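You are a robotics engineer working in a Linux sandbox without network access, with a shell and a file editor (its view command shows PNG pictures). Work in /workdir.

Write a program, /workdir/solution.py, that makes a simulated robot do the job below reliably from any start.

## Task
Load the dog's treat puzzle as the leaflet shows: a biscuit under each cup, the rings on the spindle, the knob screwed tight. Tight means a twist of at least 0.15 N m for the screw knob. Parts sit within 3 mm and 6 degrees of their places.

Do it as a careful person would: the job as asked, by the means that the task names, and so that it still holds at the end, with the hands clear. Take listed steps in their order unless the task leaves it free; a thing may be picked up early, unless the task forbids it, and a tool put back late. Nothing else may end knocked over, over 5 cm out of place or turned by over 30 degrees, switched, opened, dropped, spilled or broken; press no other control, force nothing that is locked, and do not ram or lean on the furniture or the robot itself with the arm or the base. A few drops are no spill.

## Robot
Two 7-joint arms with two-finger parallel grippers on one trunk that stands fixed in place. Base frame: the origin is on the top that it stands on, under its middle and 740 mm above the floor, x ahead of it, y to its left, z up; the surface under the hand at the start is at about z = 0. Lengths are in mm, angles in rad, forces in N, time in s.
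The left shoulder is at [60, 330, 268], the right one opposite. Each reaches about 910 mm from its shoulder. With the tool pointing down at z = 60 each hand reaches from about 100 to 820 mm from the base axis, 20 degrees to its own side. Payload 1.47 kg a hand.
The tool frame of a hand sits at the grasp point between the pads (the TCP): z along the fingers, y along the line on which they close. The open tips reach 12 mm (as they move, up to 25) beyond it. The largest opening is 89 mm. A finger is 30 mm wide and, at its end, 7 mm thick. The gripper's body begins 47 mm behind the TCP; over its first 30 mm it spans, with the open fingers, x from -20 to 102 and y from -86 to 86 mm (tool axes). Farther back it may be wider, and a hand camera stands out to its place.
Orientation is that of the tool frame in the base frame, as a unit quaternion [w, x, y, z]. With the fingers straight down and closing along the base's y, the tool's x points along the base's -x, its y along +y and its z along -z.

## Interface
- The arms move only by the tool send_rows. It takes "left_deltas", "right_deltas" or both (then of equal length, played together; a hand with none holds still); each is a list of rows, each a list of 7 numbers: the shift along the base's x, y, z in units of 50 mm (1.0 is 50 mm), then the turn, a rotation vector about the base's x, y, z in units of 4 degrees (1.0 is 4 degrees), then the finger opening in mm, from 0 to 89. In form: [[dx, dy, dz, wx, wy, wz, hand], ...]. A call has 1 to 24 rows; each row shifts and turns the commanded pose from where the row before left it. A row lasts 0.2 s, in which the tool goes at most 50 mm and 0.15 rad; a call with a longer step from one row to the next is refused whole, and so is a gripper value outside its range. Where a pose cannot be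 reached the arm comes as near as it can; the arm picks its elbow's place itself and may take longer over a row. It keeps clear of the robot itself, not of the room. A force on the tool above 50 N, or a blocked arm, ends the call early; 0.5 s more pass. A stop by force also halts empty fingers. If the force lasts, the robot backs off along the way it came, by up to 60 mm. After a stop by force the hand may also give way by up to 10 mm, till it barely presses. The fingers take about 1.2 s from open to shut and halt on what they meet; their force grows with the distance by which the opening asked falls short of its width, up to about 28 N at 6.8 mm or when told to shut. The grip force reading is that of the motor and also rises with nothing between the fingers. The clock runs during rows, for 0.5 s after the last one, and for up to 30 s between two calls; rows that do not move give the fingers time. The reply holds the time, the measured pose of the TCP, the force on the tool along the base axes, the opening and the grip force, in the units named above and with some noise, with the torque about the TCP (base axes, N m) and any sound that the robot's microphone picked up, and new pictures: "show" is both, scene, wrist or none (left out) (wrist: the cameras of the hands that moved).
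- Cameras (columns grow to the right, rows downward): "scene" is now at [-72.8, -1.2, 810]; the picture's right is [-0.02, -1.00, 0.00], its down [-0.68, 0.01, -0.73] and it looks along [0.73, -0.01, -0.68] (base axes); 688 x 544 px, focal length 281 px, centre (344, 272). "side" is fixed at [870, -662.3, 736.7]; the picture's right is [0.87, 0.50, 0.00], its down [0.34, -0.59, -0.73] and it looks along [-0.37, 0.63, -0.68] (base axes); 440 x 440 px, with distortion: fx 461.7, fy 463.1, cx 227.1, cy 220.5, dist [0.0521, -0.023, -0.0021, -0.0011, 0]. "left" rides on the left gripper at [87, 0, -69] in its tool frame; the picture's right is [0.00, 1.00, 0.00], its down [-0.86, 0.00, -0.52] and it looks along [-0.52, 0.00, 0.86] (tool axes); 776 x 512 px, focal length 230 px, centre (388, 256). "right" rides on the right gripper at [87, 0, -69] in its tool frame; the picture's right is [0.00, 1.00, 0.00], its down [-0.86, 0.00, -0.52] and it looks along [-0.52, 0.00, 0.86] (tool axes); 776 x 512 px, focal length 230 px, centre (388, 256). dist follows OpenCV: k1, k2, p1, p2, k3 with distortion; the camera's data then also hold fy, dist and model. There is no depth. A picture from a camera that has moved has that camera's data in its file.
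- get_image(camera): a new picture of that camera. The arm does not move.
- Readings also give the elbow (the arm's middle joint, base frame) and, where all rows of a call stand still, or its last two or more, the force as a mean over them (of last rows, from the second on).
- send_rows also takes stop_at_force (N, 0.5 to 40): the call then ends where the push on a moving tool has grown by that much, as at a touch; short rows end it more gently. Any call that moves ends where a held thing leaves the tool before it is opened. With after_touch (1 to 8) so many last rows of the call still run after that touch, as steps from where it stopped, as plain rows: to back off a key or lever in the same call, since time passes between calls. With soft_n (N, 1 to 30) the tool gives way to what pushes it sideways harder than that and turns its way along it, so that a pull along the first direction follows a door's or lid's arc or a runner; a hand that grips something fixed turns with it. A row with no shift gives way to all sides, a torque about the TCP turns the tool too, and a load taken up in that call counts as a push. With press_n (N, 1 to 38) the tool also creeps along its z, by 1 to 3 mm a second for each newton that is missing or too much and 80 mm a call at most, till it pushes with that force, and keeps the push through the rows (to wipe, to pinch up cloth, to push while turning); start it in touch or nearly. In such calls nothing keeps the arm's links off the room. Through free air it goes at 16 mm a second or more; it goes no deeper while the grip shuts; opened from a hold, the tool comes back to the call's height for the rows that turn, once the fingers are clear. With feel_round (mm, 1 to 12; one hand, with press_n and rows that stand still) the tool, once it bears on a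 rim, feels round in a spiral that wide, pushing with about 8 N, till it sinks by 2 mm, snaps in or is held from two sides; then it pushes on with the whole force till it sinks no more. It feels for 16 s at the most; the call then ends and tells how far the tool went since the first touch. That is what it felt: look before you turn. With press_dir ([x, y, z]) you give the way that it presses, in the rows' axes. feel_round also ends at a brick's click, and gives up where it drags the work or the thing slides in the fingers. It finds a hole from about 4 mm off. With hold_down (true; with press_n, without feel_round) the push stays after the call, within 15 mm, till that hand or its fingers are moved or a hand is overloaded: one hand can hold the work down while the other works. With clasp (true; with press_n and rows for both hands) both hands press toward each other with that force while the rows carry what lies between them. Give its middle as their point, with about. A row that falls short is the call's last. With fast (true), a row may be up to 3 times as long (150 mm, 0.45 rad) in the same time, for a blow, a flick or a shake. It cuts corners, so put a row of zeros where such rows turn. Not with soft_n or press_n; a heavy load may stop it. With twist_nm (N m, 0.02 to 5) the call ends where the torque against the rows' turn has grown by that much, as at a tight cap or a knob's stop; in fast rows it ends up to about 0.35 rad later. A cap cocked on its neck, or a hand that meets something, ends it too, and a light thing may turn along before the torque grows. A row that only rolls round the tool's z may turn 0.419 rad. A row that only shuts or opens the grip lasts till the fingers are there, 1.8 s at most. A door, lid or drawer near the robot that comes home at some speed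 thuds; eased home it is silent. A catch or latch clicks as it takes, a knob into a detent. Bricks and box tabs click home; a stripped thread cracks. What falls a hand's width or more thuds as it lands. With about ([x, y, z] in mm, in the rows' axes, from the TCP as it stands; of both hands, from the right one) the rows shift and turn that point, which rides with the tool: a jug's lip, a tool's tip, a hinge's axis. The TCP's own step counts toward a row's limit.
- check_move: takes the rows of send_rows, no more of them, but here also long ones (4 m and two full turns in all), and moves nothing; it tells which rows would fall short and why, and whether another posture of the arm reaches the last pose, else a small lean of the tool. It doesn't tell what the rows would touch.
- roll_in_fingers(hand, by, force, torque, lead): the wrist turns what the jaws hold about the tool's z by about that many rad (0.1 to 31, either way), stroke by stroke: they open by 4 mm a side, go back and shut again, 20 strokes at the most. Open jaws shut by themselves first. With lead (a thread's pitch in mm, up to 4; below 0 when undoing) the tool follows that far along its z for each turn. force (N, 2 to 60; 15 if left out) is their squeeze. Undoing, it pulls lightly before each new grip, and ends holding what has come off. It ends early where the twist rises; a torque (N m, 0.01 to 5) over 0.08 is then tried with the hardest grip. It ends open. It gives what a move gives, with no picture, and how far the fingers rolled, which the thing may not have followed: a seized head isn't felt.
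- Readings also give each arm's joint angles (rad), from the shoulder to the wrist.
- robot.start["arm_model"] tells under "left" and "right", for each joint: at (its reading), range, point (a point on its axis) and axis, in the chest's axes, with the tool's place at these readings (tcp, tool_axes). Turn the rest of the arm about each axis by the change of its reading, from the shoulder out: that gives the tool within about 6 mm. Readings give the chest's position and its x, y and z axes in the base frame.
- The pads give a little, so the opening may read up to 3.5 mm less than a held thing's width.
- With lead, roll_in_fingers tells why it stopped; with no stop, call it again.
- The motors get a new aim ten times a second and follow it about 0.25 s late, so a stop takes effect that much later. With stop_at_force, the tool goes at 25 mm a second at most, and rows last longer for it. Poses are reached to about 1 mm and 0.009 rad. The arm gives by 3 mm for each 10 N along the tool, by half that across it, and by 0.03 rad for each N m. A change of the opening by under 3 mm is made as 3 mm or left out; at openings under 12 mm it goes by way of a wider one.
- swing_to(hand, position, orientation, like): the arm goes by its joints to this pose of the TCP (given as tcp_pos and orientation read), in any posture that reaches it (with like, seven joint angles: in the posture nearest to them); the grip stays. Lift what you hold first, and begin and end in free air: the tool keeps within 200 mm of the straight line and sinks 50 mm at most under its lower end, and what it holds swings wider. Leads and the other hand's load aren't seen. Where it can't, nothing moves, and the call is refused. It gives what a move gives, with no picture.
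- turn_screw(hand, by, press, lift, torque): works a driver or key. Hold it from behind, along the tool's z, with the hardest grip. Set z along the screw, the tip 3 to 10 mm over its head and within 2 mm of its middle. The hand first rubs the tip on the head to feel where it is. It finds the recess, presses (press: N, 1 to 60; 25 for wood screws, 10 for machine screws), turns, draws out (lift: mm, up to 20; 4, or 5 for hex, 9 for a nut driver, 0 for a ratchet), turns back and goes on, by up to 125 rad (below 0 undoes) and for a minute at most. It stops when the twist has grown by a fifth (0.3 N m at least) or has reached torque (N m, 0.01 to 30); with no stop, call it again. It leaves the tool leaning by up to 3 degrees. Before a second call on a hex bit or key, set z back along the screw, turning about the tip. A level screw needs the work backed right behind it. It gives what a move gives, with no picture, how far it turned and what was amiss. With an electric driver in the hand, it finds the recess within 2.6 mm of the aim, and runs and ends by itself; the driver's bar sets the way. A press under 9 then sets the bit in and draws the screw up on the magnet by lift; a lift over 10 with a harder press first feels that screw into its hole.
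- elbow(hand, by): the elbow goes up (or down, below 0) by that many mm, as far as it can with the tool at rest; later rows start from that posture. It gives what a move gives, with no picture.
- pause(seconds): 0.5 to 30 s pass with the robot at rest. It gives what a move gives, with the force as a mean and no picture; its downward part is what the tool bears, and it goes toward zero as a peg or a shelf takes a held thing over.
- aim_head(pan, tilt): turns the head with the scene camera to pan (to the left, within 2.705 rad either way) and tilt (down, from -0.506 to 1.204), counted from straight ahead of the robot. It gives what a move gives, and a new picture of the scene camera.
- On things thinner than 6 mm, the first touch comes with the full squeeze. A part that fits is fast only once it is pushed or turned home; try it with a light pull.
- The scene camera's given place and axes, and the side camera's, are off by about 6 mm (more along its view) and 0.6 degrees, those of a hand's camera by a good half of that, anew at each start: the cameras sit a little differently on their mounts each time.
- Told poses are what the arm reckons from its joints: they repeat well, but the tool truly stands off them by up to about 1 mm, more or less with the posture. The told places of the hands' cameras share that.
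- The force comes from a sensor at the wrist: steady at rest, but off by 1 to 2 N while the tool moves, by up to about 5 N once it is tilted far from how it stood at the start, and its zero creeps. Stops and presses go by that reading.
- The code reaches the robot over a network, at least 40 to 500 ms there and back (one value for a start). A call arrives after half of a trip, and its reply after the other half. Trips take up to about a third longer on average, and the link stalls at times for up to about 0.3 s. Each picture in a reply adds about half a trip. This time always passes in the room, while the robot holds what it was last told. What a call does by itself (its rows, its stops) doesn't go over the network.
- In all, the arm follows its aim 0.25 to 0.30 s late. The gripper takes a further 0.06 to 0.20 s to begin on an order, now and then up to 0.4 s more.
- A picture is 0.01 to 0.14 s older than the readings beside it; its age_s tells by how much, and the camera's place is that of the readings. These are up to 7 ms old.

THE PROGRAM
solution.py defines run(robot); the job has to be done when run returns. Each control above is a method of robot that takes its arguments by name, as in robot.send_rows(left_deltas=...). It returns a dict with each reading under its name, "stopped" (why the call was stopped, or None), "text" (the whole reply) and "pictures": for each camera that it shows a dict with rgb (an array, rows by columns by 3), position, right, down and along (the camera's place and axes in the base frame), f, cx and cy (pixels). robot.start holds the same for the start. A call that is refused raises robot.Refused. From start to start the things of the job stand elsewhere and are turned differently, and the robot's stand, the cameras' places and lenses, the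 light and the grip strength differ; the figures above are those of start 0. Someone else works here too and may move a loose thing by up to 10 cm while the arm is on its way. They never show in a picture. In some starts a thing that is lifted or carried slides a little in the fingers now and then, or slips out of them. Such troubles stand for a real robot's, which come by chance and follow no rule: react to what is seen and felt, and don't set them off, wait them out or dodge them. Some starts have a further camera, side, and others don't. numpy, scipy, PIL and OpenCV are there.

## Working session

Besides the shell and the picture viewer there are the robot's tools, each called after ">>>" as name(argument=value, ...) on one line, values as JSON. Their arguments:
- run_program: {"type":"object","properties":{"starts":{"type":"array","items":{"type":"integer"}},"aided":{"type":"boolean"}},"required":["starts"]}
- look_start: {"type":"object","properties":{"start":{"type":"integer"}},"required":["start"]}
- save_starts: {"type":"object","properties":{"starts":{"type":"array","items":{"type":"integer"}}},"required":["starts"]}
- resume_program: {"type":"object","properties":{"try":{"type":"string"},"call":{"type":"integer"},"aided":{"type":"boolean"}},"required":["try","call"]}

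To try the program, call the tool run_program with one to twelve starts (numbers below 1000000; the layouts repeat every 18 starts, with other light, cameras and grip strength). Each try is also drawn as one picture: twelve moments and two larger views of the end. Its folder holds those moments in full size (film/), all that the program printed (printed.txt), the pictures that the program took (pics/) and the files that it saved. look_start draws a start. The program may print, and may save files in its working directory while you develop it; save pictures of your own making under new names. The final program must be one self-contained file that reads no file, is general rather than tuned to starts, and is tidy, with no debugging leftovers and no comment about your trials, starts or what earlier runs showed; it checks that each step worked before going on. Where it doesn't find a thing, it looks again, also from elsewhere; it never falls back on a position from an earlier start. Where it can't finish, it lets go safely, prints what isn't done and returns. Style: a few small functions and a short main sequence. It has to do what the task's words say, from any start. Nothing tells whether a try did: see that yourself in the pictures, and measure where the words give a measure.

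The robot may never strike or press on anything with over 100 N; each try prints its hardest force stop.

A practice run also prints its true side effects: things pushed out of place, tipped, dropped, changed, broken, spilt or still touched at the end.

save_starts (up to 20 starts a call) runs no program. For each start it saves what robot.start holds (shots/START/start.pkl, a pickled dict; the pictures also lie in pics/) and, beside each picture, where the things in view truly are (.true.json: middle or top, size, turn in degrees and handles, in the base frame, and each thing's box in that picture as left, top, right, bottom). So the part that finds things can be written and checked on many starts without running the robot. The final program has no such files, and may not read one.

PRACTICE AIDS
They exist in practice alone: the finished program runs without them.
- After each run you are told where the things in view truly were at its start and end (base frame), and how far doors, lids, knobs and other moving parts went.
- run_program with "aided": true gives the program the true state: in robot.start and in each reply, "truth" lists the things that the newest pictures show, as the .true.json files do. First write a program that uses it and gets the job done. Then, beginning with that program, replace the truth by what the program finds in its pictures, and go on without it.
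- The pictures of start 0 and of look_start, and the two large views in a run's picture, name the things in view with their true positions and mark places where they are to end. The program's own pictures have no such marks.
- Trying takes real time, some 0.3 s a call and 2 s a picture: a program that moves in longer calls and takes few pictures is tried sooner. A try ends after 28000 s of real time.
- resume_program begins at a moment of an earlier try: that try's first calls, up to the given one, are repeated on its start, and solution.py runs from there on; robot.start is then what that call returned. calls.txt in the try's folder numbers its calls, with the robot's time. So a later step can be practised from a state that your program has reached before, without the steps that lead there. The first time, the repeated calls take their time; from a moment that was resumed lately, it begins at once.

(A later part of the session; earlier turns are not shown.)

```bash
cd /workdir; cat > summ.py <<'E'
import json,pickle,glob,sys
for s in range(18):
    th={}
    best=None
    for c in ['scene','left','right','side']:
        try: t=json.load(open(f'shots/{s}/pics/000_{c}.true.json'))['things']
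        except: continue
        for x in t: th[(x['name'],tuple(x['centre']))]=x
    st=pickle.load(open(f'shots/{s}/start.pkl','rb'))
    print('---',s,list(st['pictures']),st['left_tcp_pos'],st['right_tcp_pos'],st['chest position'],st['head pan, tilt'], [ (c,p['f'],p['rgb'].shape) for c,p in st['pictures'].items()])
    for k in sorted(th): x=th[k]; print('   ',x['name'],x['centre'],x['size'],x['yaw'])
E
python3 summ.py
```

```text
--- 0 ['scene', 'right', 'left', 'side'] [366.8, 136.8, 337.1] [382.8, -259.4, 342.0] [-0.0, -0.1, 268.0] [-0.014, 0.75] [('scene', 281.0, (544, 688, 3)), ('right', 229.6, (512, 776, 3)), ('left', 229.6, (512, 776, 3)), ('side', 461.7, (440, 440, 3))]
    blue puzzle cup [458.0, 369.0, 28.0] [46.0, 44.0, 48.0] 120.0
    chew ring [545.0, 275.0, 10.0] [50.0, 50.0, 12.0] 95.0
    chew ring [552.0, 172.0, 10.0] [50.0, 50.0, 12.0] -18.0
    green puzzle cup [466.0, 306.0, 28.0] [45.0, 39.0, 48.0] 80.0
    leaflet [219.0, -17.0, 133.0] [420.0, 193.0, 265.0] 89.0
    marrow biscuit [516.0, -273.0, 14.0] [20.0, 20.0, 20.0] 107.0
    marrow biscuit [531.0, -321.0, 14.0] [20.0, 20.0, 20.0] 107.0
    marrow biscuit [545.0, -369.0, 14.0] [20.0, 20.0, 20.0] 107.0
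    marrow biscuit [560.0, -416.0, 14.0] [20.0, 20.0, 20.0] 107.0
    puzzle board [493.0, -83.0, 46.0] [300.0, 170.0, 91.0] 173.0
    red puzzle cup [476.0, 158.0, 28.0] [39.0, 39.0, 48.0] 119.0
    ring biscuit [457.0, -328.0, 10.0] [42.0, 42.0, 12.0] 107.0
    ring biscuit [481.0, -404.0, 10.0] [42.0, 42.0, 12.0] 107.0
    screw knob [537.0, 360.0, 18.0] [36.0, 36.0, 28.0] 95.0
    treat tray [500.0, -356.0, 7.0] [240.0, 170.0, 14.0] 107.0
    yellow puzzle cup [471.0, 241.0, 28.0] [39.0, 39.0, 48.0] 115.0
--- 1 ['scene', 'right', 'left', 'side'] [379.9, 96.3, 332.5] [429.8, -171.6, 247.5] [-0.1, -0.0, 268.2] [0.07, 0.935] [('scene', 258.8, (544, 688, 3)), ('right', 229.6, (512, 776, 3)), ('left', 229.6, (512, 776, 3)), ('side', 420.4, (440, 440, 3))]
    blue puzzle cup [448.0, 368.0, 28.0] [46.0, 44.0, 48.0] 115.0
    chew ring [526.0, 266.0, 10.0] [50.0, 50.0, 12.0] 90.0
    chew ring [530.0, 168.0, 10.0] [50.0, 50.0, 12.0] 163.0
    green puzzle cup [450.0, 304.0, 28.0] [45.0, 39.0, 48.0] 75.0
    leaflet [189.0, -7.0, 133.0] [420.0, 193.0, 265.0] 86.0
    marrow biscuit [487.0, -419.0, 14.0] [20.0, 20.0, 20.0] 75.0
    marrow biscuit [500.0, -371.0, 14.0] [20.0, 20.0, 20.0] 75.0
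    marrow biscuit [513.0, -322.0, 14.0] [20.0, 20.0, 20.0] 75.0
    marrow biscuit [526.0, -274.0, 14.0] [20.0, 20.0, 20.0] 75.0
    puzzle board [483.0, -11.0, 46.0] [300.0, 170.0, 91.0] -165.0
    red puzzle cup [450.0, 174.0, 28.0] [39.0, 39.0, 48.0] 90.0
    ring biscuit [427.0, -366.0, 10.0] [42.0, 42.0, 12.0] 75.0
    ring biscuit [448.0, -289.0, 10.0] [42.0, 42.0, 12.0] 75.0
    screw knob [526.0, 352.0, 18.0] [36.0, 36.0, 28.0] 90.0
    treat tray [468.0, -336.0, 7.0] [240.0, 170.0, 14.0] 75.0
    yellow puzzle cup [450.0, 239.0, 28.0] [39.0, 39.0, 48.0] 110.0
--- 2 ['scene', 'right', 'left', 'side'] [454.2, 86.8, 259.8] [413.1, -208.2, 273.7] [0.1, 0.0, 268.0] [0.019, 0.948] [('scene', 327.3, (544, 688, 3)), ('right', 229.6, (512, 776, 3)), ('left', 229.6, (512, 776, 3)), ('side', 438.4, (440, 440, 3))]
    blue puzzle cup [448.0, 368.0, 28.0] [46.0, 44.0, 48.0] 115.0
    chew ring [526.0, 184.0, 10.0] [50.0, 50.0, 12.0] 90.0
    chew ring [526.0, 266.0, 10.0] [50.0, 50.0, 12.0] 90.0
    green puzzle cup [450.0, 304.0, 28.0] [45.0, 39.0, 48.0] 75.0
    marrow biscuit [491.0, -279.0, 14.0] [20.0, 20.0, 20.0] 92.0
    marrow biscuit [493.0, -329.0, 14.0] [20.0, 20.0, 20.0] 92.0
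    marrow biscuit [495.0, -379.0, 14.0] [20.0, 20.0, 20.0] 92.0
    marrow biscuit [497.0, -429.0, 14.0] [20.0, 20.0, 20.0] 92.0
    parts tray [490.0, 272.0, 7.0] [280.0, 170.0, 14.0] 90.0
    puzzle board [458.0, -55.0, 46.0] [300.0, 170.0, 91.0] 96.0
    red puzzle cup [450.0, 174.0, 28.0] [39.0, 39.0, 48.0] 90.0
    ring biscuit [420.0, -317.0, 10.0] [42.0, 42.0, 12.0] 92.0
    ring biscuit [423.0, -397.0, 10.0] [42.0, 42.0, 12.0] 92.0
    screw knob [526.0, 352.0, 18.0] [36.0, 36.0, 28.0] 90.0
    treat tray [454.0, -356.0, 7.0] [240.0, 170.0, 14.0] 92.0
    yellow puzzle cup [450.0, 239.0, 28.0] [39.0, 39.0, 48.0] 110.0
--- 3 ['scene', 'right', 'left', 'side'] [380.6, 92.8, 325.7] [413.2, -207.8, 248.2] [0.2, -0.0, 268.0] [-0.017, 0.941] [('scene', 340.3, (544, 688, 3)), ('right', 229.6, (512, 776, 3)), ('left', 229.6, (512, 776, 3)), ('side', 459.1, (440, 440, 3))]
    blue puzzle cup [444.0, 370.0, 28.0] [46.0, 44.0, 48.0] 111.0
    chew ring [515.0, 263.0, 10.0] [50.0, 50.0, 12.0] 86.0
    chew ring [519.0, 160.0, 10.0] [50.0, 50.0, 12.0] 131.0
    green puzzle cup [442.0, 306.0, 28.0] [45.0, 39.0, 48.0] 71.0
    leaflet [192.0, -65.0, 133.0] [420.0, 193.0, 265.0] 91.0
    marrow biscuit [472.0, -426.0, 14.0] [20.0, 20.0, 20.0] 74.0
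    marrow biscuit [486.0, -378.0, 14.0] [20.0, 20.0, 20.0] 74.0
    marrow biscuit [501.0, -330.0, 14.0] [20.0, 20.0, 20.0] 74.0
    marrow biscuit [515.0, -282.0, 14.0] [20.0, 20.0, 20.0] 74.0
    puzzle board [480.0, -24.0, 46.0] [300.0, 170.0, 91.0] -160.0
    red puzzle cup [432.0, 157.0, 28.0] [39.0, 39.0, 48.0] -169.0
    ring biscuit [413.0, -372.0, 10.0] [42.0, 42.0, 12.0] 74.0
    ring biscuit [436.0, -295.0, 10.0] [42.0, 42.0, 12.0] 74.0
    screw knob [521.0, 349.0, 18.0] [36.0, 36.0, 28.0] 86.0
    treat tray [455.0, -343.0, 7.0] [240.0, 170.0, 14.0] 74.0
    yellow puzzle cup [437.0, 241.0, 28.0] [39.0, 39.0, 48.0] 106.0
--- 4 ['scene', 'right', 'left', 'side'] [372.3, 121.3, 350.4] [404.8, -224.9, 312.3] [0.2, -0.1, 268.1] [0.042, 0.777] [('scene', 321.2, (544, 688, 3)), ('right', 229.6, (512, 776, 3)), ('left', 229.6, (512, 776, 3)), ('side', 442.2, (440, 440, 3))]
    blue puzzle cup [439.0, 370.0, 28.0] [46.0, 44.0, 48.0] 112.0
    chew ring [512.0, 265.0, 10.0] [50.0, 50.0, 12.0] 87.0
    chew ring [516.0, 163.0, 10.0] [50.0, 50.0, 12.0] 65.0
    green puzzle cup [438.0, 306.0, 28.0] [45.0, 39.0, 48.0] 72.0
    leaflet [208.0, -25.0, 133.0] [420.0, 193.0, 265.0] 105.0
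    marrow biscuit [550.0, -430.0, 14.0] [20.0, 20.0, 20.0] 90.0
    marrow biscuit [550.0, -380.0, 14.0] [20.0, 20.0, 20.0] 90.0
    marrow biscuit [550.0, -330.0, 14.0] [20.0, 20.0, 20.0] 90.0
    marrow biscuit [550.0, -280.0, 14.0] [20.0, 20.0, 20.0] 90.0
    puzzle board [481.0, -56.0, 46.0] [300.0, 170.0, 91.0] 96.0
    red puzzle cup [423.0, 179.0, 28.0] [39.0, 39.0, 48.0] 68.0
    ring biscuit [478.0, -395.0, 10.0] [42.0, 42.0, 12.0] 90.0
    ring biscuit [478.0, -315.0, 10.0] [42.0, 42.0, 12.0] 90.0
    screw knob [516.0, 350.0, 18.0] [36.0, 36.0, 28.0] 87.0
    treat tray [510.0, -355.0, 7.0] [240.0, 170.0, 14.0] 90.0
    yellow puzzle cup [435.0, 242.0, 28.0] [39.0, 39.0, 48.0] 107.0
--- 5 ['scene', 'right', 'left', 'side'] [380.7, 92.9, 346.0] [417.5, -200.1, 302.2] [-0.0, 0.0, 267.8] [0.052, 0.935] [('scene', 353.5, (544, 688, 3)), ('right', 229.6, (512, 776, 3)), ('left', 229.6, (512, 776, 3)), ('side', 508.2, (440, 440, 3))]
    blue puzzle cup [491.0, 370.0, 28.0] [46.0, 44.0, 48.0] 110.0
    chew ring [554.0, 180.0, 10.0] [50.0, 50.0, 12.0] 85.0
    chew ring [560.0, 262.0, 10.0] [50.0, 50.0, 12.0] 85.0
    green puzzle cup [488.0, 306.0, 28.0] [45.0, 39.0, 48.0] 70.0
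    leaflet [205.0, -23.0, 133.0] [420.0, 193.0, 265.0] 92.0
    marrow biscuit [587.0, -298.0, 14.0] [20.0, 20.0, 20.0] 91.0
    marrow biscuit [587.0, -248.0, 14.0] [20.0, 20.0, 20.0] 91.0
    marrow biscuit [588.0, -348.0, 14.0] [20.0, 20.0, 20.0] 91.0
    marrow biscuit [589.0, -398.0, 14.0] [20.0, 20.0, 20.0] 91.0
    puzzle board [494.0, -46.0, 46.0] [300.0, 170.0, 91.0] -158.0
    red puzzle cup [477.0, 176.0, 28.0] [39.0, 39.0, 48.0] 85.0
    ring biscuit [515.0, -284.0, 10.0] [42.0, 42.0, 12.0] 91.0
    ring biscuit [516.0, -364.0, 10.0] [42.0, 42.0, 12.0] 91.0
    screw knob [567.0, 348.0, 18.0] [36.0, 36.0, 28.0] 85.0
    treat tray [548.0, -324.0, 7.0] [240.0, 170.0, 14.0] 91.0
    yellow puzzle cup [482.0, 241.0, 28.0] [39.0, 39.0, 48.0] 105.0
--- 6 ['scene', 'right', 'left', 'side'] [371.5, 123.6, 339.6] [380.8, -263.1, 298.8] [0.0, -0.0, 267.9] [-0.049, 0.937] [('scene', 321.9, (544, 688, 3)), ('right', 229.6, (512, 776, 3)), ('left', 229.6, (512, 776, 3)), ('side', 403.9, (440, 440, 3))]
    blue puzzle cup [498.0, 368.0, 28.0] [46.0, 44.0, 48.0] 115.0
    chew ring [576.0, 184.0, 10.0] [50.0, 50.0, 12.0] 90.0
    chew ring [576.0, 266.0, 10.0] [50.0, 50.0, 12.0] 90.0
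    green puzzle cup [500.0, 304.0, 28.0] [45.0, 39.0, 48.0] 75.0
    leaflet [245.0, 4.0, 133.0] [420.0, 193.0, 265.0] 92.0
    marrow biscuit [531.0, -294.0, 14.0] [20.0, 20.0, 20.0] 116.0
    marrow biscuit [553.0, -339.0, 14.0] [20.0, 20.0, 20.0] 116.0
    marrow biscuit [575.0, -384.0, 14.0] [20.0, 20.0, 20.0] 116.0
    marrow biscuit [596.0, -429.0, 14.0] [20.0, 20.0, 20.0] 116.0
    puzzle board [476.0, -51.0, 46.0] [300.0, 170.0, 91.0] 97.0
    red puzzle cup [500.0, 174.0, 28.0] [39.0, 39.0, 48.0] 90.0
    ring biscuit [482.0, -357.0, 10.0] [42.0, 42.0, 12.0] 116.0
    ring biscuit [516.0, -429.0, 10.0] [42.0, 42.0, 12.0] 116.0
    screw knob [576.0, 352.0, 18.0] [36.0, 36.0, 28.0] 90.0
    treat tray [528.0, -379.0, 7.0] [240.0, 170.0, 14.0] 116.0
    yellow puzzle cup [500.0, 239.0, 28.0] [39.0, 39.0, 48.0] 110.0
--- 7 ['scene', 'right', 'left', 'side'] [382.0, 83.7, 301.1] [346.6, -182.8, 334.3] [0.1, 0.0, 268.0] [-0.023, 0.89] [('scene', 310.9, (544, 688, 3)), ('right', 229.6, (512, 776, 3)), ('left', 229.6, (512, 776, 3)), ('side', 420.1, (440, 440, 3))]
    blue puzzle cup [516.0, 321.0, 28.0] [46.0, 44.0, 48.0] 113.0
    chew ring [587.0, 135.0, 10.0] [50.0, 50.0, 12.0] 88.0
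    chew ring [590.0, 217.0, 10.0] [50.0, 50.0, 12.0] 88.0
    green puzzle cup [515.0, 257.0, 28.0] [45.0, 39.0, 48.0] 73.0
    leaflet [265.0, -87.0, 133.0] [420.0, 193.0, 265.0] 90.0
    marrow biscuit [622.0, -475.0, 14.0] [20.0, 20.0, 20.0] 88.0
    marrow biscuit [624.0, -425.0, 14.0] [20.0, 20.0, 20.0] 88.0
    marrow biscuit [626.0, -375.0, 14.0] [20.0, 20.0, 20.0] 88.0
    marrow biscuit [628.0, -326.0, 14.0] [20.0, 20.0, 20.0] 88.0
    parts tray [554.0, 224.0, 7.0] [280.0, 170.0, 14.0] 88.0
    puzzle board [548.0, -98.0, 46.0] [300.0, 170.0, 91.0] -10.0
    red puzzle cup [511.0, 128.0, 28.0] [39.0, 39.0, 48.0] 88.0
    ring biscuit [551.0, -438.0, 10.0] [42.0, 42.0, 12.0] 88.0
    ring biscuit [554.0, -358.0, 10.0] [42.0, 42.0, 12.0] 88.0
    screw knob [593.0, 303.0, 18.0] [36.0, 36.0, 28.0] 88.0
    yellow puzzle cup [513.0, 192.0, 28.0] [39.0, 39.0, 48.0] 108.0
--- 8 ['scene', 'right', 'left', 'side'] [436.1, 154.8, 300.1] [334.6, -202.9, 351.9] [-0.1, 0.0, 268.0] [0.0, 0.934] [('scene', 269.2, (544, 688, 3)), ('right', 229.6, (512, 776, 3)), ('left', 229.6, (512, 776, 3)), ('side', 475.8, (440, 440, 3))]
    blue puzzle cup [484.0, 371.0, 28.0] [46.0, 44.0, 48.0] 113.0
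    chew ring [556.0, 184.0, 10.0] [50.0, 50.0, 12.0] 88.0
    chew ring [559.0, 266.0, 10.0] [50.0, 50.0, 12.0] 88.0
    green puzzle cup [484.0, 307.0, 28.0] [45.0, 39.0, 48.0] 73.0
    leaflet [193.0, -66.0, 133.0] [420.0, 193.0, 265.0] 92.0
    marrow biscuit [540.0, -261.0, 14.0] [20.0, 20.0, 20.0] 93.0
    marrow biscuit [543.0, -311.0, 14.0] [20.0, 20.0, 20.0] 93.0
    marrow biscuit [546.0, -361.0, 14.0] [20.0, 20.0, 20.0] 93.0
    marrow biscuit [549.0, -411.0, 14.0] [20.0, 20.0, 20.0] 93.0
    parts tray [523.0, 273.0, 7.0] [280.0, 170.0, 14.0] 88.0
    puzzle board [484.0, -45.0, 46.0] [300.0, 170.0, 91.0] 24.0
    red puzzle cup [480.0, 177.0, 28.0] [39.0, 39.0, 48.0] 88.0
    ring biscuit [470.0, -301.0, 10.0] [42.0, 42.0, 12.0] 93.0
    ring biscuit [475.0, -380.0, 10.0] [42.0, 42.0, 12.0] 93.0
    screw knob [561.0, 352.0, 18.0] [36.0, 36.0, 28.0] 88.0
    yellow puzzle cup [482.0, 242.0, 28.0] [39.0, 39.0, 48.0] 108.0
--- 9 ['scene', 'right', 'left', 'side'] [371.7, 122.1, 345.5] [377.9, -267.1, 301.3] [0.0, 0.0, 268.0] [0.019, 0.942] [('scene', 294.6, (544, 688, 3)), ('right', 229.6, (512, 776, 3)), ('left', 229.6, (512, 776, 3)), ('side', 585.7, (440, 440, 3))]
    blue puzzle cup [455.0, 369.0, 28.0] [46.0, 44.0, 48.0] 119.0
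    chew ring [456.0, 163.0, 10.0] [50.0, 50.0, 12.0] 8.0
    chew ring [541.0, 273.0, 10.0] [50.0, 50.0, 12.0] 94.0
    green puzzle cup [462.0, 306.0, 28.0] [45.0, 39.0, 48.0] 79.0
    leaflet [197.0, -62.0, 133.0] [420.0, 193.0, 265.0] 89.0
    marrow biscuit [523.0, -279.0, 14.0] [20.0, 20.0, 20.0] 93.0
    marrow biscuit [526.0, -329.0, 14.0] [20.0, 20.0, 20.0] 93.0
    marrow biscuit [529.0, -378.0, 14.0] [20.0, 20.0, 20.0] 93.0
    marrow biscuit [532.0, -428.0, 14.0] [20.0, 20.0, 20.0] 93.0
    puzzle board [473.0, -93.0, 46.0] [300.0, 170.0, 91.0] 171.0
    red puzzle cup [426.0, 89.0, 24.0] [39.0, 39.0, 48.0] 172.0
    ring biscuit [453.0, -318.0, 10.0] [42.0, 42.0, 12.0] 93.0
    ring biscuit [458.0, -398.0, 10.0] [42.0, 42.0, 12.0] 93.0
    screw knob [535.0, 359.0, 18.0] [36.0, 36.0, 28.0] 94.0
    treat tray [487.0, -356.0, 7.0] [240.0, 170.0, 14.0] 93.0
    yellow puzzle cup [467.0, 241.0, 28.0] [39.0, 39.0, 48.0] 114.0
--- 10 ['scene', 'right', 'left', 'side'] [381.2, 87.3, 321.5] [410.7, -213.3, 252.5] [0.1, 0.1, 267.9] [0.028, 0.986] [('scene', 335.2, (544, 688, 3)), ('right', 229.6, (512, 776, 3)), ('left', 229.6, (512, 776, 3)), ('side', 475.8, (440, 440, 3))]
    blue puzzle cup [448.0, 368.0, 28.0] [46.0, 44.0, 48.0] 115.0
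    chew ring [526.0, 184.0, 10.0] [50.0, 50.0, 12.0] 90.0
    chew ring [526.0, 266.0, 10.0] [50.0, 50.0, 12.0] 90.0
    green puzzle cup [450.0, 304.0, 28.0] [45.0, 39.0, 48.0] 75.0
    leaflet [212.0, -34.0, 133.0] [420.0, 193.0, 265.0] 89.0
    marrow biscuit [510.0, -330.0, 14.0] [20.0, 20.0, 20.0] 91.0
    marrow biscuit [510.0, -280.0, 14.0] [20.0, 20.0, 20.0] 91.0
    marrow biscuit [511.0, -380.0, 14.0] [20.0, 20.0, 20.0] 91.0
    marrow biscuit [512.0, -430.0, 14.0] [20.0, 20.0, 20.0] 91.0
    puzzle board [425.0, -61.0, 46.0] [300.0, 170.0, 91.0] 95.0
    red puzzle cup [450.0, 174.0, 28.0] [39.0, 39.0, 48.0] 90.0
    ring biscuit [438.0, -316.0, 10.0] [42.0, 42.0, 12.0] 91.0
    ring biscuit [439.0, -396.0, 10.0] [42.0, 42.0, 12.0] 91.0
    screw knob [526.0, 352.0, 18.0] [36.0, 36.0, 28.0] 90.0
    treat tray [471.0, -355.0, 7.0] [240.0, 170.0, 14.0] 91.0
    yellow puzzle cup [450.0, 239.0, 28.0] [39.0, 39.0, 48.0] 110.0
--- 11 ['scene', 'right', 'left', 'side'] [455.4, 80.7, 247.4] [444.3, -334.0, 273.1] [-0.2, 0.1, 268.1] [-0.112, 0.916] [('scene', 318.8, (544, 688, 3)), ('right', 229.6, (512, 776, 3)), ('left', 229.6, (512, 776, 3)), ('side', 440.4, (440, 440, 3))]
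    blue puzzle cup [494.0, 321.0, 28.0] [46.0, 44.0, 48.0] 116.0
    chew ring [574.0, 221.0, 10.0] [50.0, 50.0, 12.0] 91.0
    chew ring [592.0, 130.0, 10.0] [50.0, 50.0, 12.0] 15.0
    green puzzle cup [498.0, 257.0, 28.0] [45.0, 39.0, 48.0] 76.0
    marrow biscuit [575.0, -332.0, 14.0] [20.0, 20.0, 20.0] 94.0
    marrow biscuit [578.0, -382.0, 14.0] [20.0, 20.0, 20.0] 94.0
    marrow biscuit [582.0, -432.0, 14.0] [20.0, 20.0, 20.0] 94.0
    marrow biscuit [585.0, -482.0, 14.0] [20.0, 20.0, 20.0] 94.0
    parts tray [538.0, 226.0, 7.0] [280.0, 170.0, 14.0] 91.0
    puzzle board [488.0, -106.0, 46.0] [300.0, 170.0, 91.0] 83.0
    red puzzle cup [501.0, 127.0, 28.0] [39.0, 39.0, 48.0] 91.0
    ring biscuit [505.0, -372.0, 10.0] [42.0, 42.0, 12.0] 94.0
    ring biscuit [511.0, -452.0, 10.0] [42.0, 42.0, 12.0] 94.0
    screw knob [572.0, 307.0, 18.0] [36.0, 36.0, 28.0] 91.0
    treat tray [540.0, -410.0, 7.0] [240.0, 170.0, 14.0] 94.0
    yellow puzzle cup [499.0, 192.0, 28.0] [39.0, 39.0, 48.0] 111.0
--- 12 ['scene', 'right', 'left', 'side'] [504.5, 108.2, 247.2] [347.0, -180.7, 338.4] [-0.1, -0.1, 268.0] [-0.115, 0.897] [('scene', 353.1, (544, 688, 3)), ('right', 229.6, (512, 776, 3)), ('left', 229.6, (512, 776, 3)), ('side', 409.8, (440, 440, 3))]
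    blue puzzle cup [507.0, 319.0, 28.0] [46.0, 44.0, 48.0] 116.0
    chew ring [586.0, 218.0, 10.0] [50.0, 50.0, 12.0] 91.0
    chew ring [587.0, 136.0, 10.0] [50.0, 50.0, 12.0] 91.0
    green puzzle cup [510.0, 255.0, 28.0] [45.0, 39.0, 48.0] 76.0
    leaflet [253.0, -143.0, 133.0] [420.0, 193.0, 265.0] 91.0
    marrow biscuit [593.0, -481.0, 14.0] [20.0, 20.0, 20.0] 79.0
    marrow biscuit [603.0, -432.0, 14.0] [20.0, 20.0, 20.0] 79.0
    marrow biscuit [612.0, -383.0, 14.0] [20.0, 20.0, 20.0] 79.0
    marrow biscuit [622.0, -334.0, 14.0] [20.0, 20.0, 20.0] 79.0
    parts tray [550.0, 223.0, 7.0] [280.0, 170.0, 14.0] 91.0
    puzzle board [543.0, -84.0, 46.0] [300.0, 170.0, 91.0] 21.0
    red puzzle cup [511.0, 125.0, 28.0] [39.0, 39.0, 48.0] 91.0
    ring biscuit [529.0, -433.0, 10.0] [42.0, 42.0, 12.0] 79.0
    ring biscuit [544.0, -355.0, 10.0] [42.0, 42.0, 12.0] 79.0
    screw knob [585.0, 304.0, 18.0] [36.0, 36.0, 28.0] 91.0
    yellow puzzle cup [510.0, 190.0, 28.0] [39.0, 39.0, 48.0] 111.0
--- 13 ['scene', 'right', 'left', 'side'] [381.9, 87.0, 294.6] [403.3, -227.4, 290.9] [0.1, 0.1, 267.9] [-0.033, 0.944] [('scene', 293.5, (544, 688, 3)), ('right', 229.6, (512, 776, 3)), ('left', 229.6, (512, 776, 3)), ('side', 434.6, (440, 440, 3))]
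    blue puzzle cup [448.0, 368.0, 28.0] [46.0, 44.0, 48.0] 115.0
    chew ring [526.0, 184.0, 10.0] [50.0, 50.0, 12.0] 90.0
    chew ring [526.0, 266.0, 10.0] [50.0, 50.0, 12.0] 90.0
    green puzzle cup [450.0, 304.0, 28.0] [45.0, 39.0, 48.0] 75.0
    leaflet [190.0, -50.0, 133.0] [420.0, 193.0, 265.0] 90.0
    marrow biscuit [558.0, -411.0, 14.0] [20.0, 20.0, 20.0] 87.0
    marrow biscuit [560.0, -361.0, 14.0] [20.0, 20.0, 20.0] 87.0
    marrow biscuit [562.0, -311.0, 14.0] [20.0, 20.0, 20.0] 87.0
    marrow biscuit [564.0, -261.0, 14.0] [20.0, 20.0, 20.0] 87.0
    puzzle board [457.0, -99.0, 46.0] [300.0, 170.0, 91.0] -1.0
    red puzzle cup [567.0, 86.0, 24.0] [39.0, 39.0, 48.0] -37.0
    ring biscuit [487.0, -373.0, 10.0] [42.0, 42.0, 12.0] 87.0
    ring biscuit [491.0, -293.0, 10.0] [42.0, 42.0, 12.0] 87.0
    screw knob [526.0, 352.0, 18.0] [36.0, 36.0, 28.0] 90.0
    treat tray [521.0, -334.0, 7.0] [240.0, 170.0, 14.0] 87.0
    yellow puzzle cup [450.0, 239.0, 28.0] [39.0, 39.0, 48.0] 110.0
--- 14 ['scene', 'right', 'left', 'side'] [387.2, 57.1, 326.7] [398.8, -234.6, 313.0] [0.0, -0.1, 268.0] [-0.033, 0.89] [('scene', 329.0, (544, 688, 3)), ('right', 229.6, (512, 776, 3)), ('left', 229.6, (512, 776, 3)), ('side', 599.7, (440, 440, 3))]
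    blue puzzle cup [498.0, 318.0, 28.0] [46.0, 44.0, 48.0] 115.0
    chew ring [576.0, 134.0, 10.0] [50.0, 50.0, 12.0] 90.0
    chew ring [576.0, 216.0, 10.0] [50.0, 50.0, 12.0] 90.0
    green puzzle cup [500.0, 254.0, 28.0] [45.0, 39.0, 48.0] 75.0
    leaflet [256.0, -140.0, 133.0] [420.0, 193.0, 265.0] 91.0
    marrow biscuit [544.0, -322.0, 14.0] [20.0, 20.0, 20.0] 109.0
    marrow biscuit [560.0, -369.0, 14.0] [20.0, 20.0, 20.0] 109.0
    marrow biscuit [576.0, -416.0, 14.0] [20.0, 20.0, 20.0] 109.0
    marrow biscuit [592.0, -464.0, 14.0] [20.0, 20.0, 20.0] 109.0
    puzzle board [546.0, -105.0, 46.0] [300.0, 170.0, 91.0] -13.0
    red puzzle cup [500.0, 124.0, 28.0] [39.0, 39.0, 48.0] 90.0
    ring biscuit [487.0, -378.0, 10.0] [42.0, 42.0, 12.0] 109.0
    ring biscuit [513.0, -454.0, 10.0] [42.0, 42.0, 12.0] 109.0
    screw knob [576.0, 302.0, 18.0] [36.0, 36.0, 28.0] 90.0
    treat tray [530.0, -405.0, 7.0] [240.0, 170.0, 14.0] 109.0
    yellow puzzle cup [500.0, 189.0, 28.0] [39.0, 39.0, 48.0] 110.0
--- 15 ['scene', 'right', 'left', 'side'] [375.3, 110.1, 306.2] [396.8, -237.6, 336.1] [0.0, 0.1, 268.0] [0.059, 0.902] [('scene', 268.3, (544, 688, 3)), ('right', 229.6, (512, 776, 3)), ('left', 229.6, (512, 776, 3)), ('side', 558.5, (440, 440, 3))]
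    blue puzzle cup [491.0, 369.0, 28.0] [46.0, 44.0, 48.0] 115.0
    chew ring [569.0, 267.0, 10.0] [50.0, 50.0, 12.0] 90.0
    chew ring [570.0, 185.0, 10.0] [50.0, 50.0, 12.0] 90.0
    green puzzle cup [493.0, 305.0, 28.0] [45.0, 39.0, 48.0] 75.0
    leaflet [244.0, -128.0, 133.0] [420.0, 193.0, 265.0] 93.0
    marrow biscuit [536.0, -275.0, 14.0] [20.0, 20.0, 20.0] 107.0
    marrow biscuit [550.0, -323.0, 14.0] [20.0, 20.0, 20.0] 107.0
    marrow biscuit [564.0, -371.0, 14.0] [20.0, 20.0, 20.0] 107.0
    marrow biscuit [579.0, -419.0, 14.0] [20.0, 20.0, 20.0] 107.0
    puzzle board [525.0, -42.0, 46.0] [300.0, 170.0, 91.0] 83.0
    red puzzle cup [494.0, 175.0, 28.0] [39.0, 39.0, 48.0] 90.0
    ring biscuit [477.0, -329.0, 10.0] [42.0, 42.0, 12.0] 107.0
    ring biscuit [500.0, -406.0, 10.0] [42.0, 42.0, 12.0] 107.0
    screw knob [569.0, 353.0, 18.0] [36.0, 36.0, 28.0] 90.0
    treat tray [519.0, -358.0, 7.0] [240.0, 170.0, 14.0] 107.0
    yellow puzzle cup [493.0, 240.0, 28.0] [39.0, 39.0, 48.0] 110.0
--- 16 ['scene', 'right', 'left', 'side'] [436.7, 155.2, 272.6] [398.7, -235.2, 297.9] [-0.1, -0.0, 268.0] [0.023, 0.935] [('scene', 278.7, (544, 688, 3)), ('right', 229.6, (512, 776, 3)), ('left', 229.6, (512, 776, 3)), ('side', 473.7, (440, 440, 3))]
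    blue puzzle cup [448.0, 368.0, 28.0] [46.0, 44.0, 48.0] 115.0
    chew ring [526.0, 184.0, 10.0] [50.0, 50.0, 12.0] 90.0
    chew ring [526.0, 266.0, 10.0] [50.0, 50.0, 12.0] 90.0
    green puzzle cup [450.0, 304.0, 28.0] [45.0, 39.0, 48.0] 75.0
    marrow biscuit [568.0, -279.0, 14.0] [20.0, 20.0, 20.0] 93.0
    marrow biscuit [571.0, -329.0, 14.0] [20.0, 20.0, 20.0] 93.0
    marrow biscuit [574.0, -379.0, 14.0] [20.0, 20.0, 20.0] 93.0
    marrow biscuit [577.0, -428.0, 14.0] [20.0, 20.0, 20.0] 93.0
    parts tray [490.0, 272.0, 7.0] [280.0, 170.0, 14.0] 90.0
    puzzle board [477.0, -57.0, 46.0] [300.0, 170.0, 91.0] 34.0
    red puzzle cup [450.0, 174.0, 28.0] [39.0, 39.0, 48.0] 90.0
    ring biscuit [498.0, -318.0, 10.0] [42.0, 42.0, 12.0] 93.0
    ring biscuit [503.0, -398.0, 10.0] [42.0, 42.0, 12.0] 93.0
    screw knob [526.0, 352.0, 18.0] [36.0, 36.0, 28.0] 90.0
    treat tray [533.0, -356.0, 7.0] [240.0, 170.0, 14.0] 93.0
    yellow puzzle cup [450.0, 239.0, 28.0] [39.0, 39.0, 48.0] 110.0
--- 17 ['scene', 'right', 'left', 'side'] [386.4, 65.2, 335.2] [467.5, -306.3, 266.5] [-0.2, 0.0, 268.1] [-0.093, 0.874] [('scene', 296.7, (544, 688, 3)), ('right', 229.6, (512, 776, 3)), ('left', 229.6, (512, 776, 3)), ('side', 599.7, (440, 440, 3))]
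    blue puzzle cup [498.0, 318.0, 28.0] [46.0, 44.0, 48.0] 115.0
    chew ring [576.0, 134.0, 10.0] [50.0, 50.0, 12.0] 90.0
    chew ring [576.0, 216.0, 10.0] [50.0, 50.0, 12.0] 90.0
    green puzzle cup [500.0, 254.0, 28.0] [45.0, 39.0, 48.0] 75.0
    leaflet [246.0, -132.0, 133.0] [420.0, 193.0, 265.0] 99.0
    marrow biscuit [567.0, -465.0, 14.0] [20.0, 20.0, 20.0] 68.0
    marrow biscuit [586.0, -419.0, 14.0] [20.0, 20.0, 20.0] 68.0
    marrow biscuit [605.0, -373.0, 14.0] [20.0, 20.0, 20.0] 68.0
    marrow biscuit [624.0, -326.0, 14.0] [20.0, 20.0, 20.0] 68.0
    puzzle board [549.0, -65.0, 46.0] [300.0, 170.0, 91.0] 0.0
    red puzzle cup [489.0, 50.0, 24.0] [39.0, 39.0, 48.0] 64.0
    ring biscuit [514.0, -405.0, 10.0] [42.0, 42.0, 12.0] 68.0
    ring biscuit [544.0, -331.0, 10.0] [42.0, 42.0, 12.0] 68.0
    screw knob [576.0, 302.0, 18.0] [36.0, 36.0, 28.0] 90.0
    treat tray [559.0, -381.0, 7.0] [240.0, 170.0, 14.0] 68.0
    yellow puzzle cup [500.0, 189.0, 28.0] [39.0, 39.0, 48.0] 110.0
```

```bash
cd /workdir; mkdir -p view; cat > mont.py <<'E'
import sys,numpy as np
from PIL import Image
def mont(files,out,cols=3,scale=1.0,crop=None):
    ims=[Image.open(f).convert('RGB') if isinstance(f,str) else Image.fromarray(f) for f in files]
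    if crop: ims=[i.crop(crop) for i in ims]
    ims=[i.resize((int(i.width*scale),int(i.height*scale)),Image.LANCZOS) for i in ims]
    w=max(i.width for i in ims);h=max(i.height for i in ims)
    rows=(len(ims)+cols-1)//cols
    M=Image.new('RGB',(w*cols,h*rows))
    for k,i in enumerate(ims): M.paste(i,((k%cols)*w,(k//cols)*h))
    M.save(out)
E
python3 -c "
from mont import *
mont([f'shots/{s}/pics/000_side.png' for s in range(0,9)],'view/a.png',3,1.2)
mont([f'shots/{s}/pics/000_side.png' for s in range(9,18)],'view/b.png',3,1.2)
mont([f'shots/{s}/pics/000_left.png' for s in (2,11,12,16)],'view/c.png',2,1.2)
"
```

```text
(no output)
```

View /workdir/view/a.png

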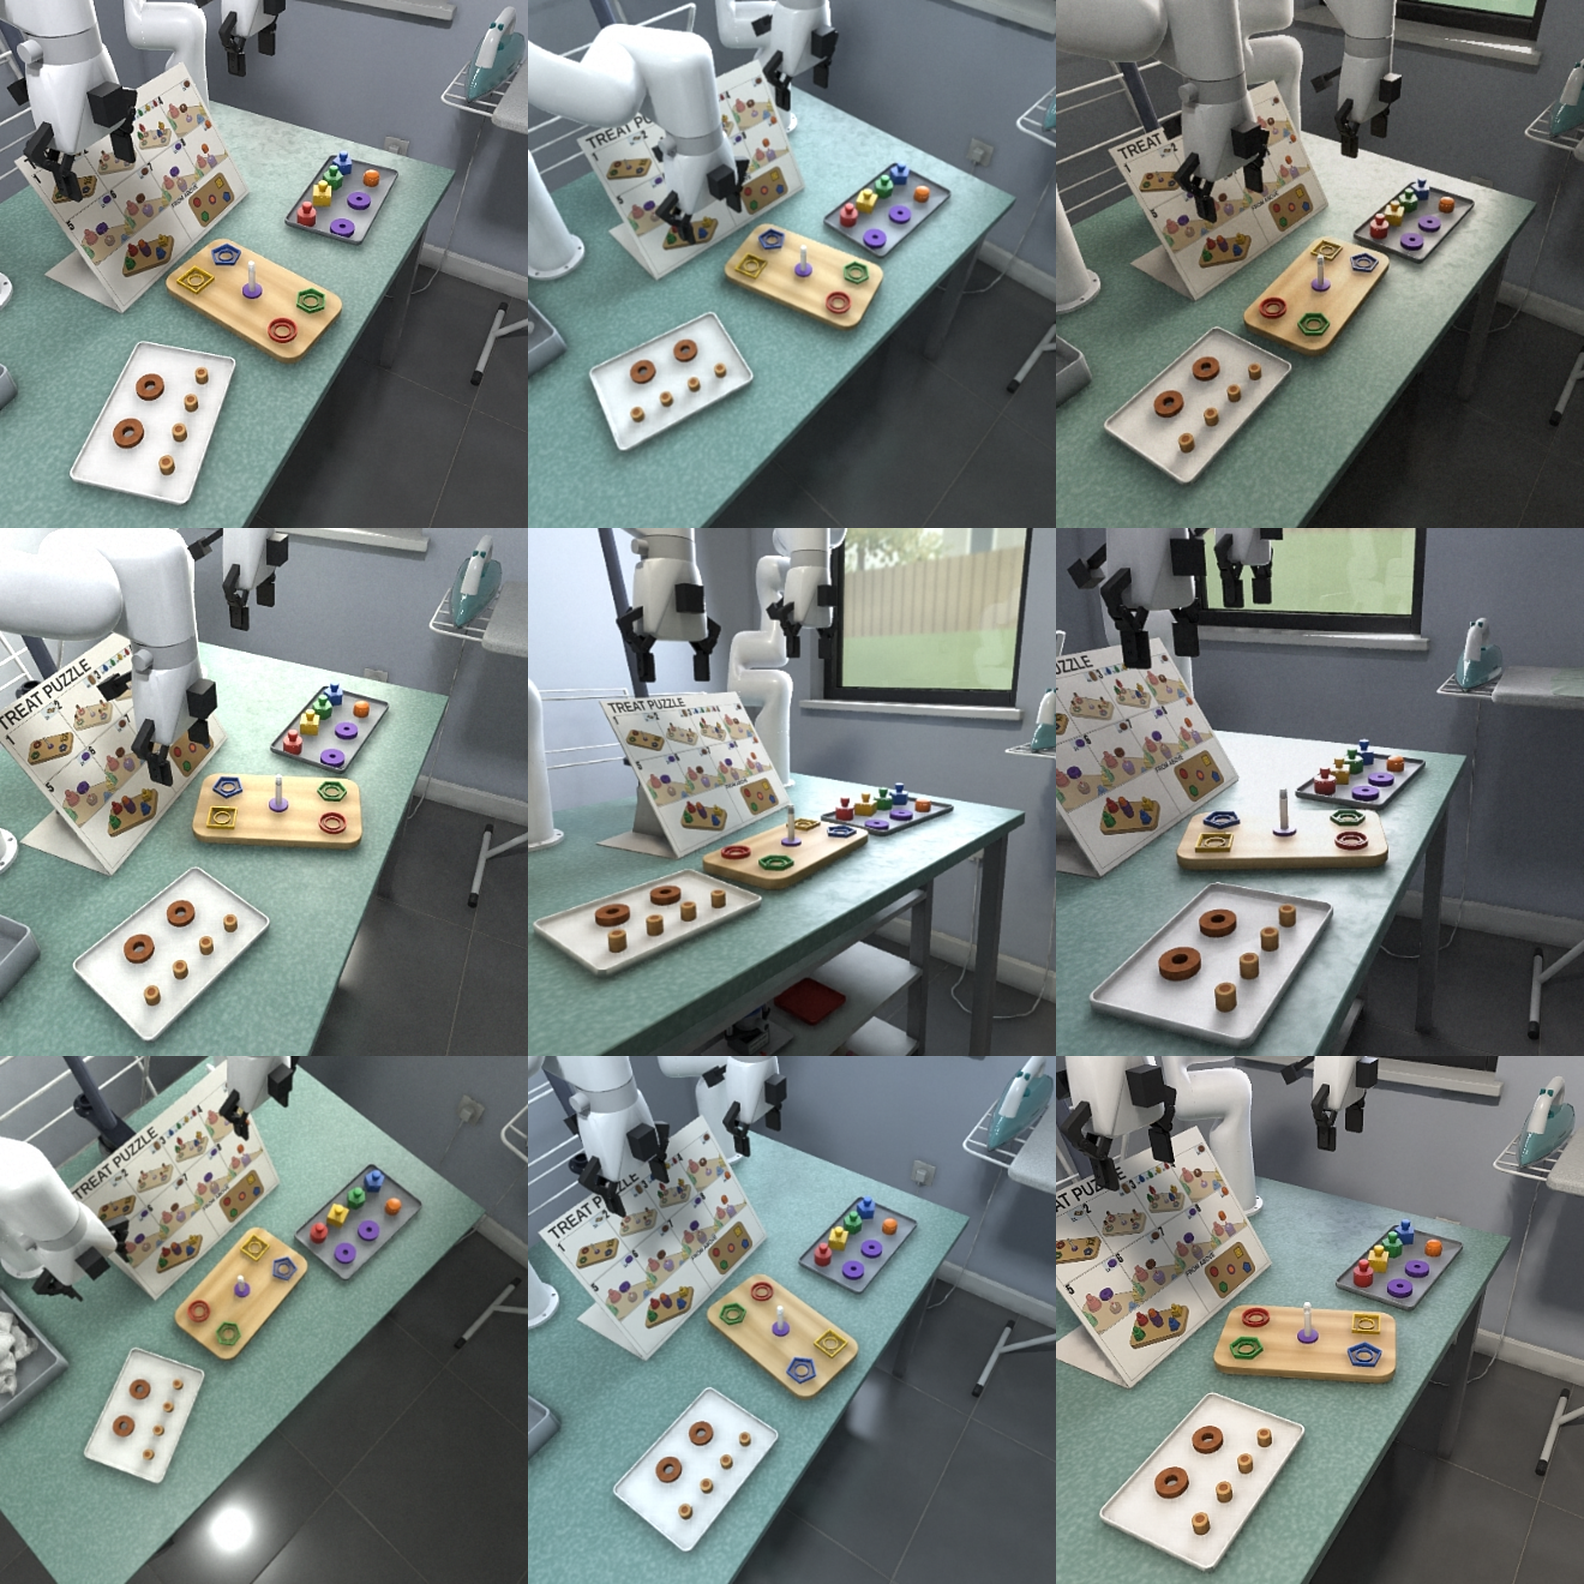

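View /workdir/view/c.png

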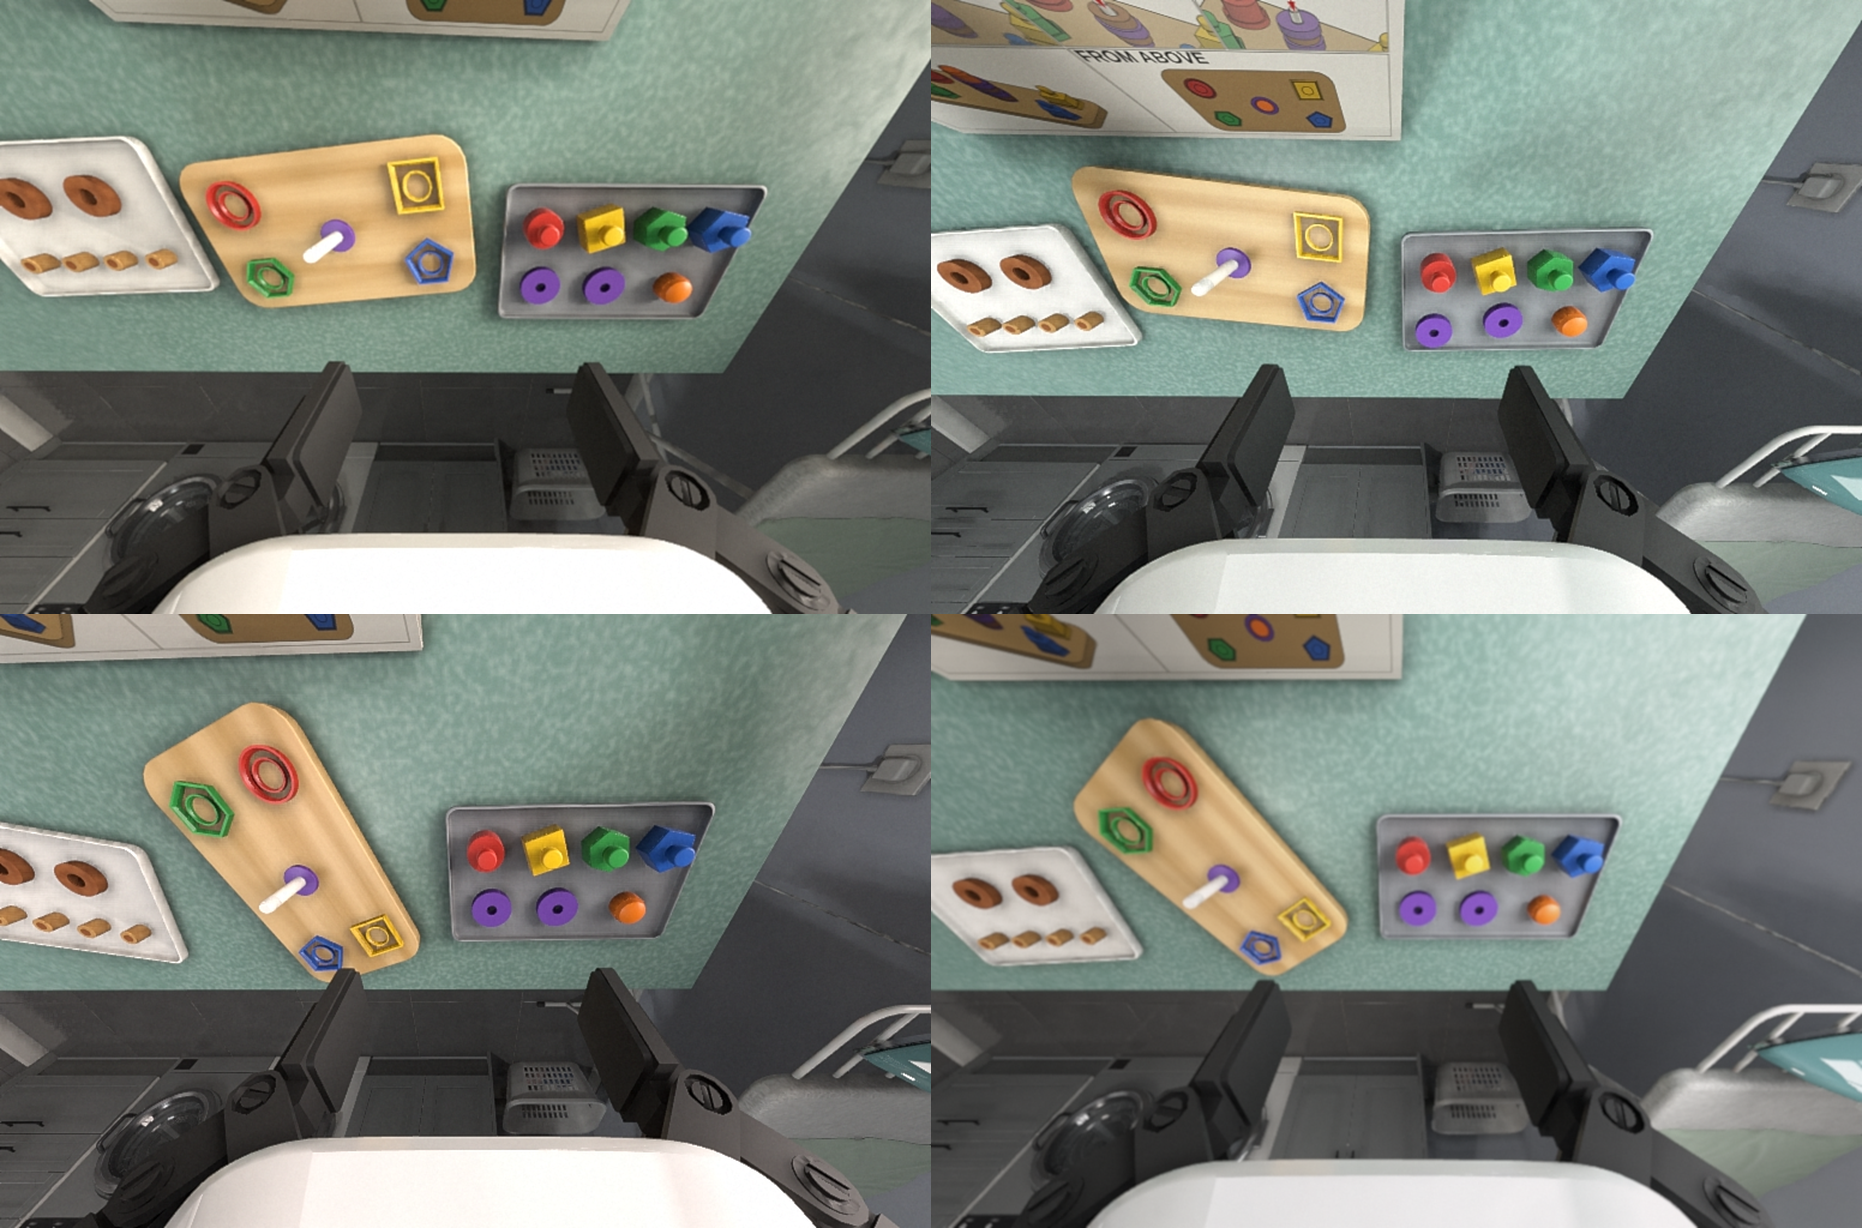

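```bash
cd /workdir; cat > lib0.py <<'E'
import numpy as np, pickle, os, sys
from scipy.spatial.transform import Rotation as Rot
from PIL import Image
DOWN = np.array([[-1.,0,0],[0,1,0],[0,0,-1]])
def Rz(a): return Rot.from_rotvec([0,0,a]).as_matrix()
def Ry(a): return Rot.from_rotvec([0,a,0]).as_matrix()
def Rx(a): return Rot.from_rotvec([a,0,0]).as_matrix()
def q2R(q): return Rot.from_quat([q[1],q[2],q[3],q[0]]).as_matrix()
def R2q(R):
    q=Rot.from_matrix(R).as_quat(); return [q[3],q[0],q[1],q[2]]
class Arm:
    def __init__(s,robot,side):
        s.robot=robot;s.side=side;s.last=robot.start
        s.p=np.array(robot.start[side+'_tcp_pos']);s.R=q2R(robot.start[side+'_orientation']);s.w=robot.start[side+'_width']
        s.w=min(89,max(0,s.w))
    def rows(s,p,R,w,step=45,astep=0.13,n=None):
        d=np.array(p)-s.p; rv=Rot.from_matrix(R@s.R.T).as_rotvec()
        n=n or max(1,int(np.ceil(max(np.linalg.norm(d)/step,np.linalg.norm(rv)/astep))))
        return [[*map(float,d/n/50),*map(float,np.degrees(rv)/n/4),float(w)]]*n
    def go(s,p=None,R=None,w=None,step=45,astep=0.13,n=None,**kw):
        p=s.p if p is None else np.array(p,float);R=s.R if R is None else R;w=s.w if w is None else w
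        rows=s.rows(p,R,w,step,astep,n)
        for i in range(0,len(rows),24):
            r=s.robot.send_rows(**{s.side+'_deltas':rows[i:i+24]},**kw)
            if r['stopped']: break
        s.last=r;s.w=w
        if r['stopped']:
            print('STOPPED',r['stopped']); s.sync(r)
        else: s.p=p;s.R=R
        return r
    def sync(s,r):
        s.p=np.array(r[s.side+'_tcp_pos']);s.R=q2R(r[s.side+'_orientation']);s.last=r
    def say(s,tag=''):
        r=s.last;k=s.side
        print(tag,k,'t',r['clock'],'cmd',np.round(s.p,1),'pos',r[k+'_tcp_pos'],'q',r[k+'_orientation'],'F',r[k+'_contact_force'],'M',r[k+'_moment'],'w',r[k+'_width'],'g',r[k+'_grasp_force'],'j',r[k+'_joint angles'],'elb',r[k+'_elbow'])
    def snap(s,name):
        r=s.robot.get_image(camera=s.side)
        pickle.dump(r,open(name+'.pkl','wb'))
        return r
E
cat lib0.py > solution.py; cat >> solution.py <<'E'
def run(robot):
    print(os.getcwd(), sys.version, os.listdir('.'))
    L=Arm(robot,'left');R=Arm(robot,'right')
    R.go([450,-350,300]);R.say()
    L.go([480,60,300]);L.say()
    # look back at the leaflet
    r=L.go([460,0,230],Rz(0)@Ry(np.radians(55))@DOWN);L.say()
    print(r['text'])
    r=L.snap('a0'); print(r['text'], r.keys())
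    L.go([480,60,300],DOWN);L.say()
    for a in (45,90,135,180):
        L.go(R=Rz(np.radians(-a))@DOWN);L.say(a)
    L.snap('a1')
    L.go([380,0,230],Ry(np.radians(20))@Rz(np.pi)@DOWN);L.say()
    L.snap('a2')
E
```

```text
(no output)
```

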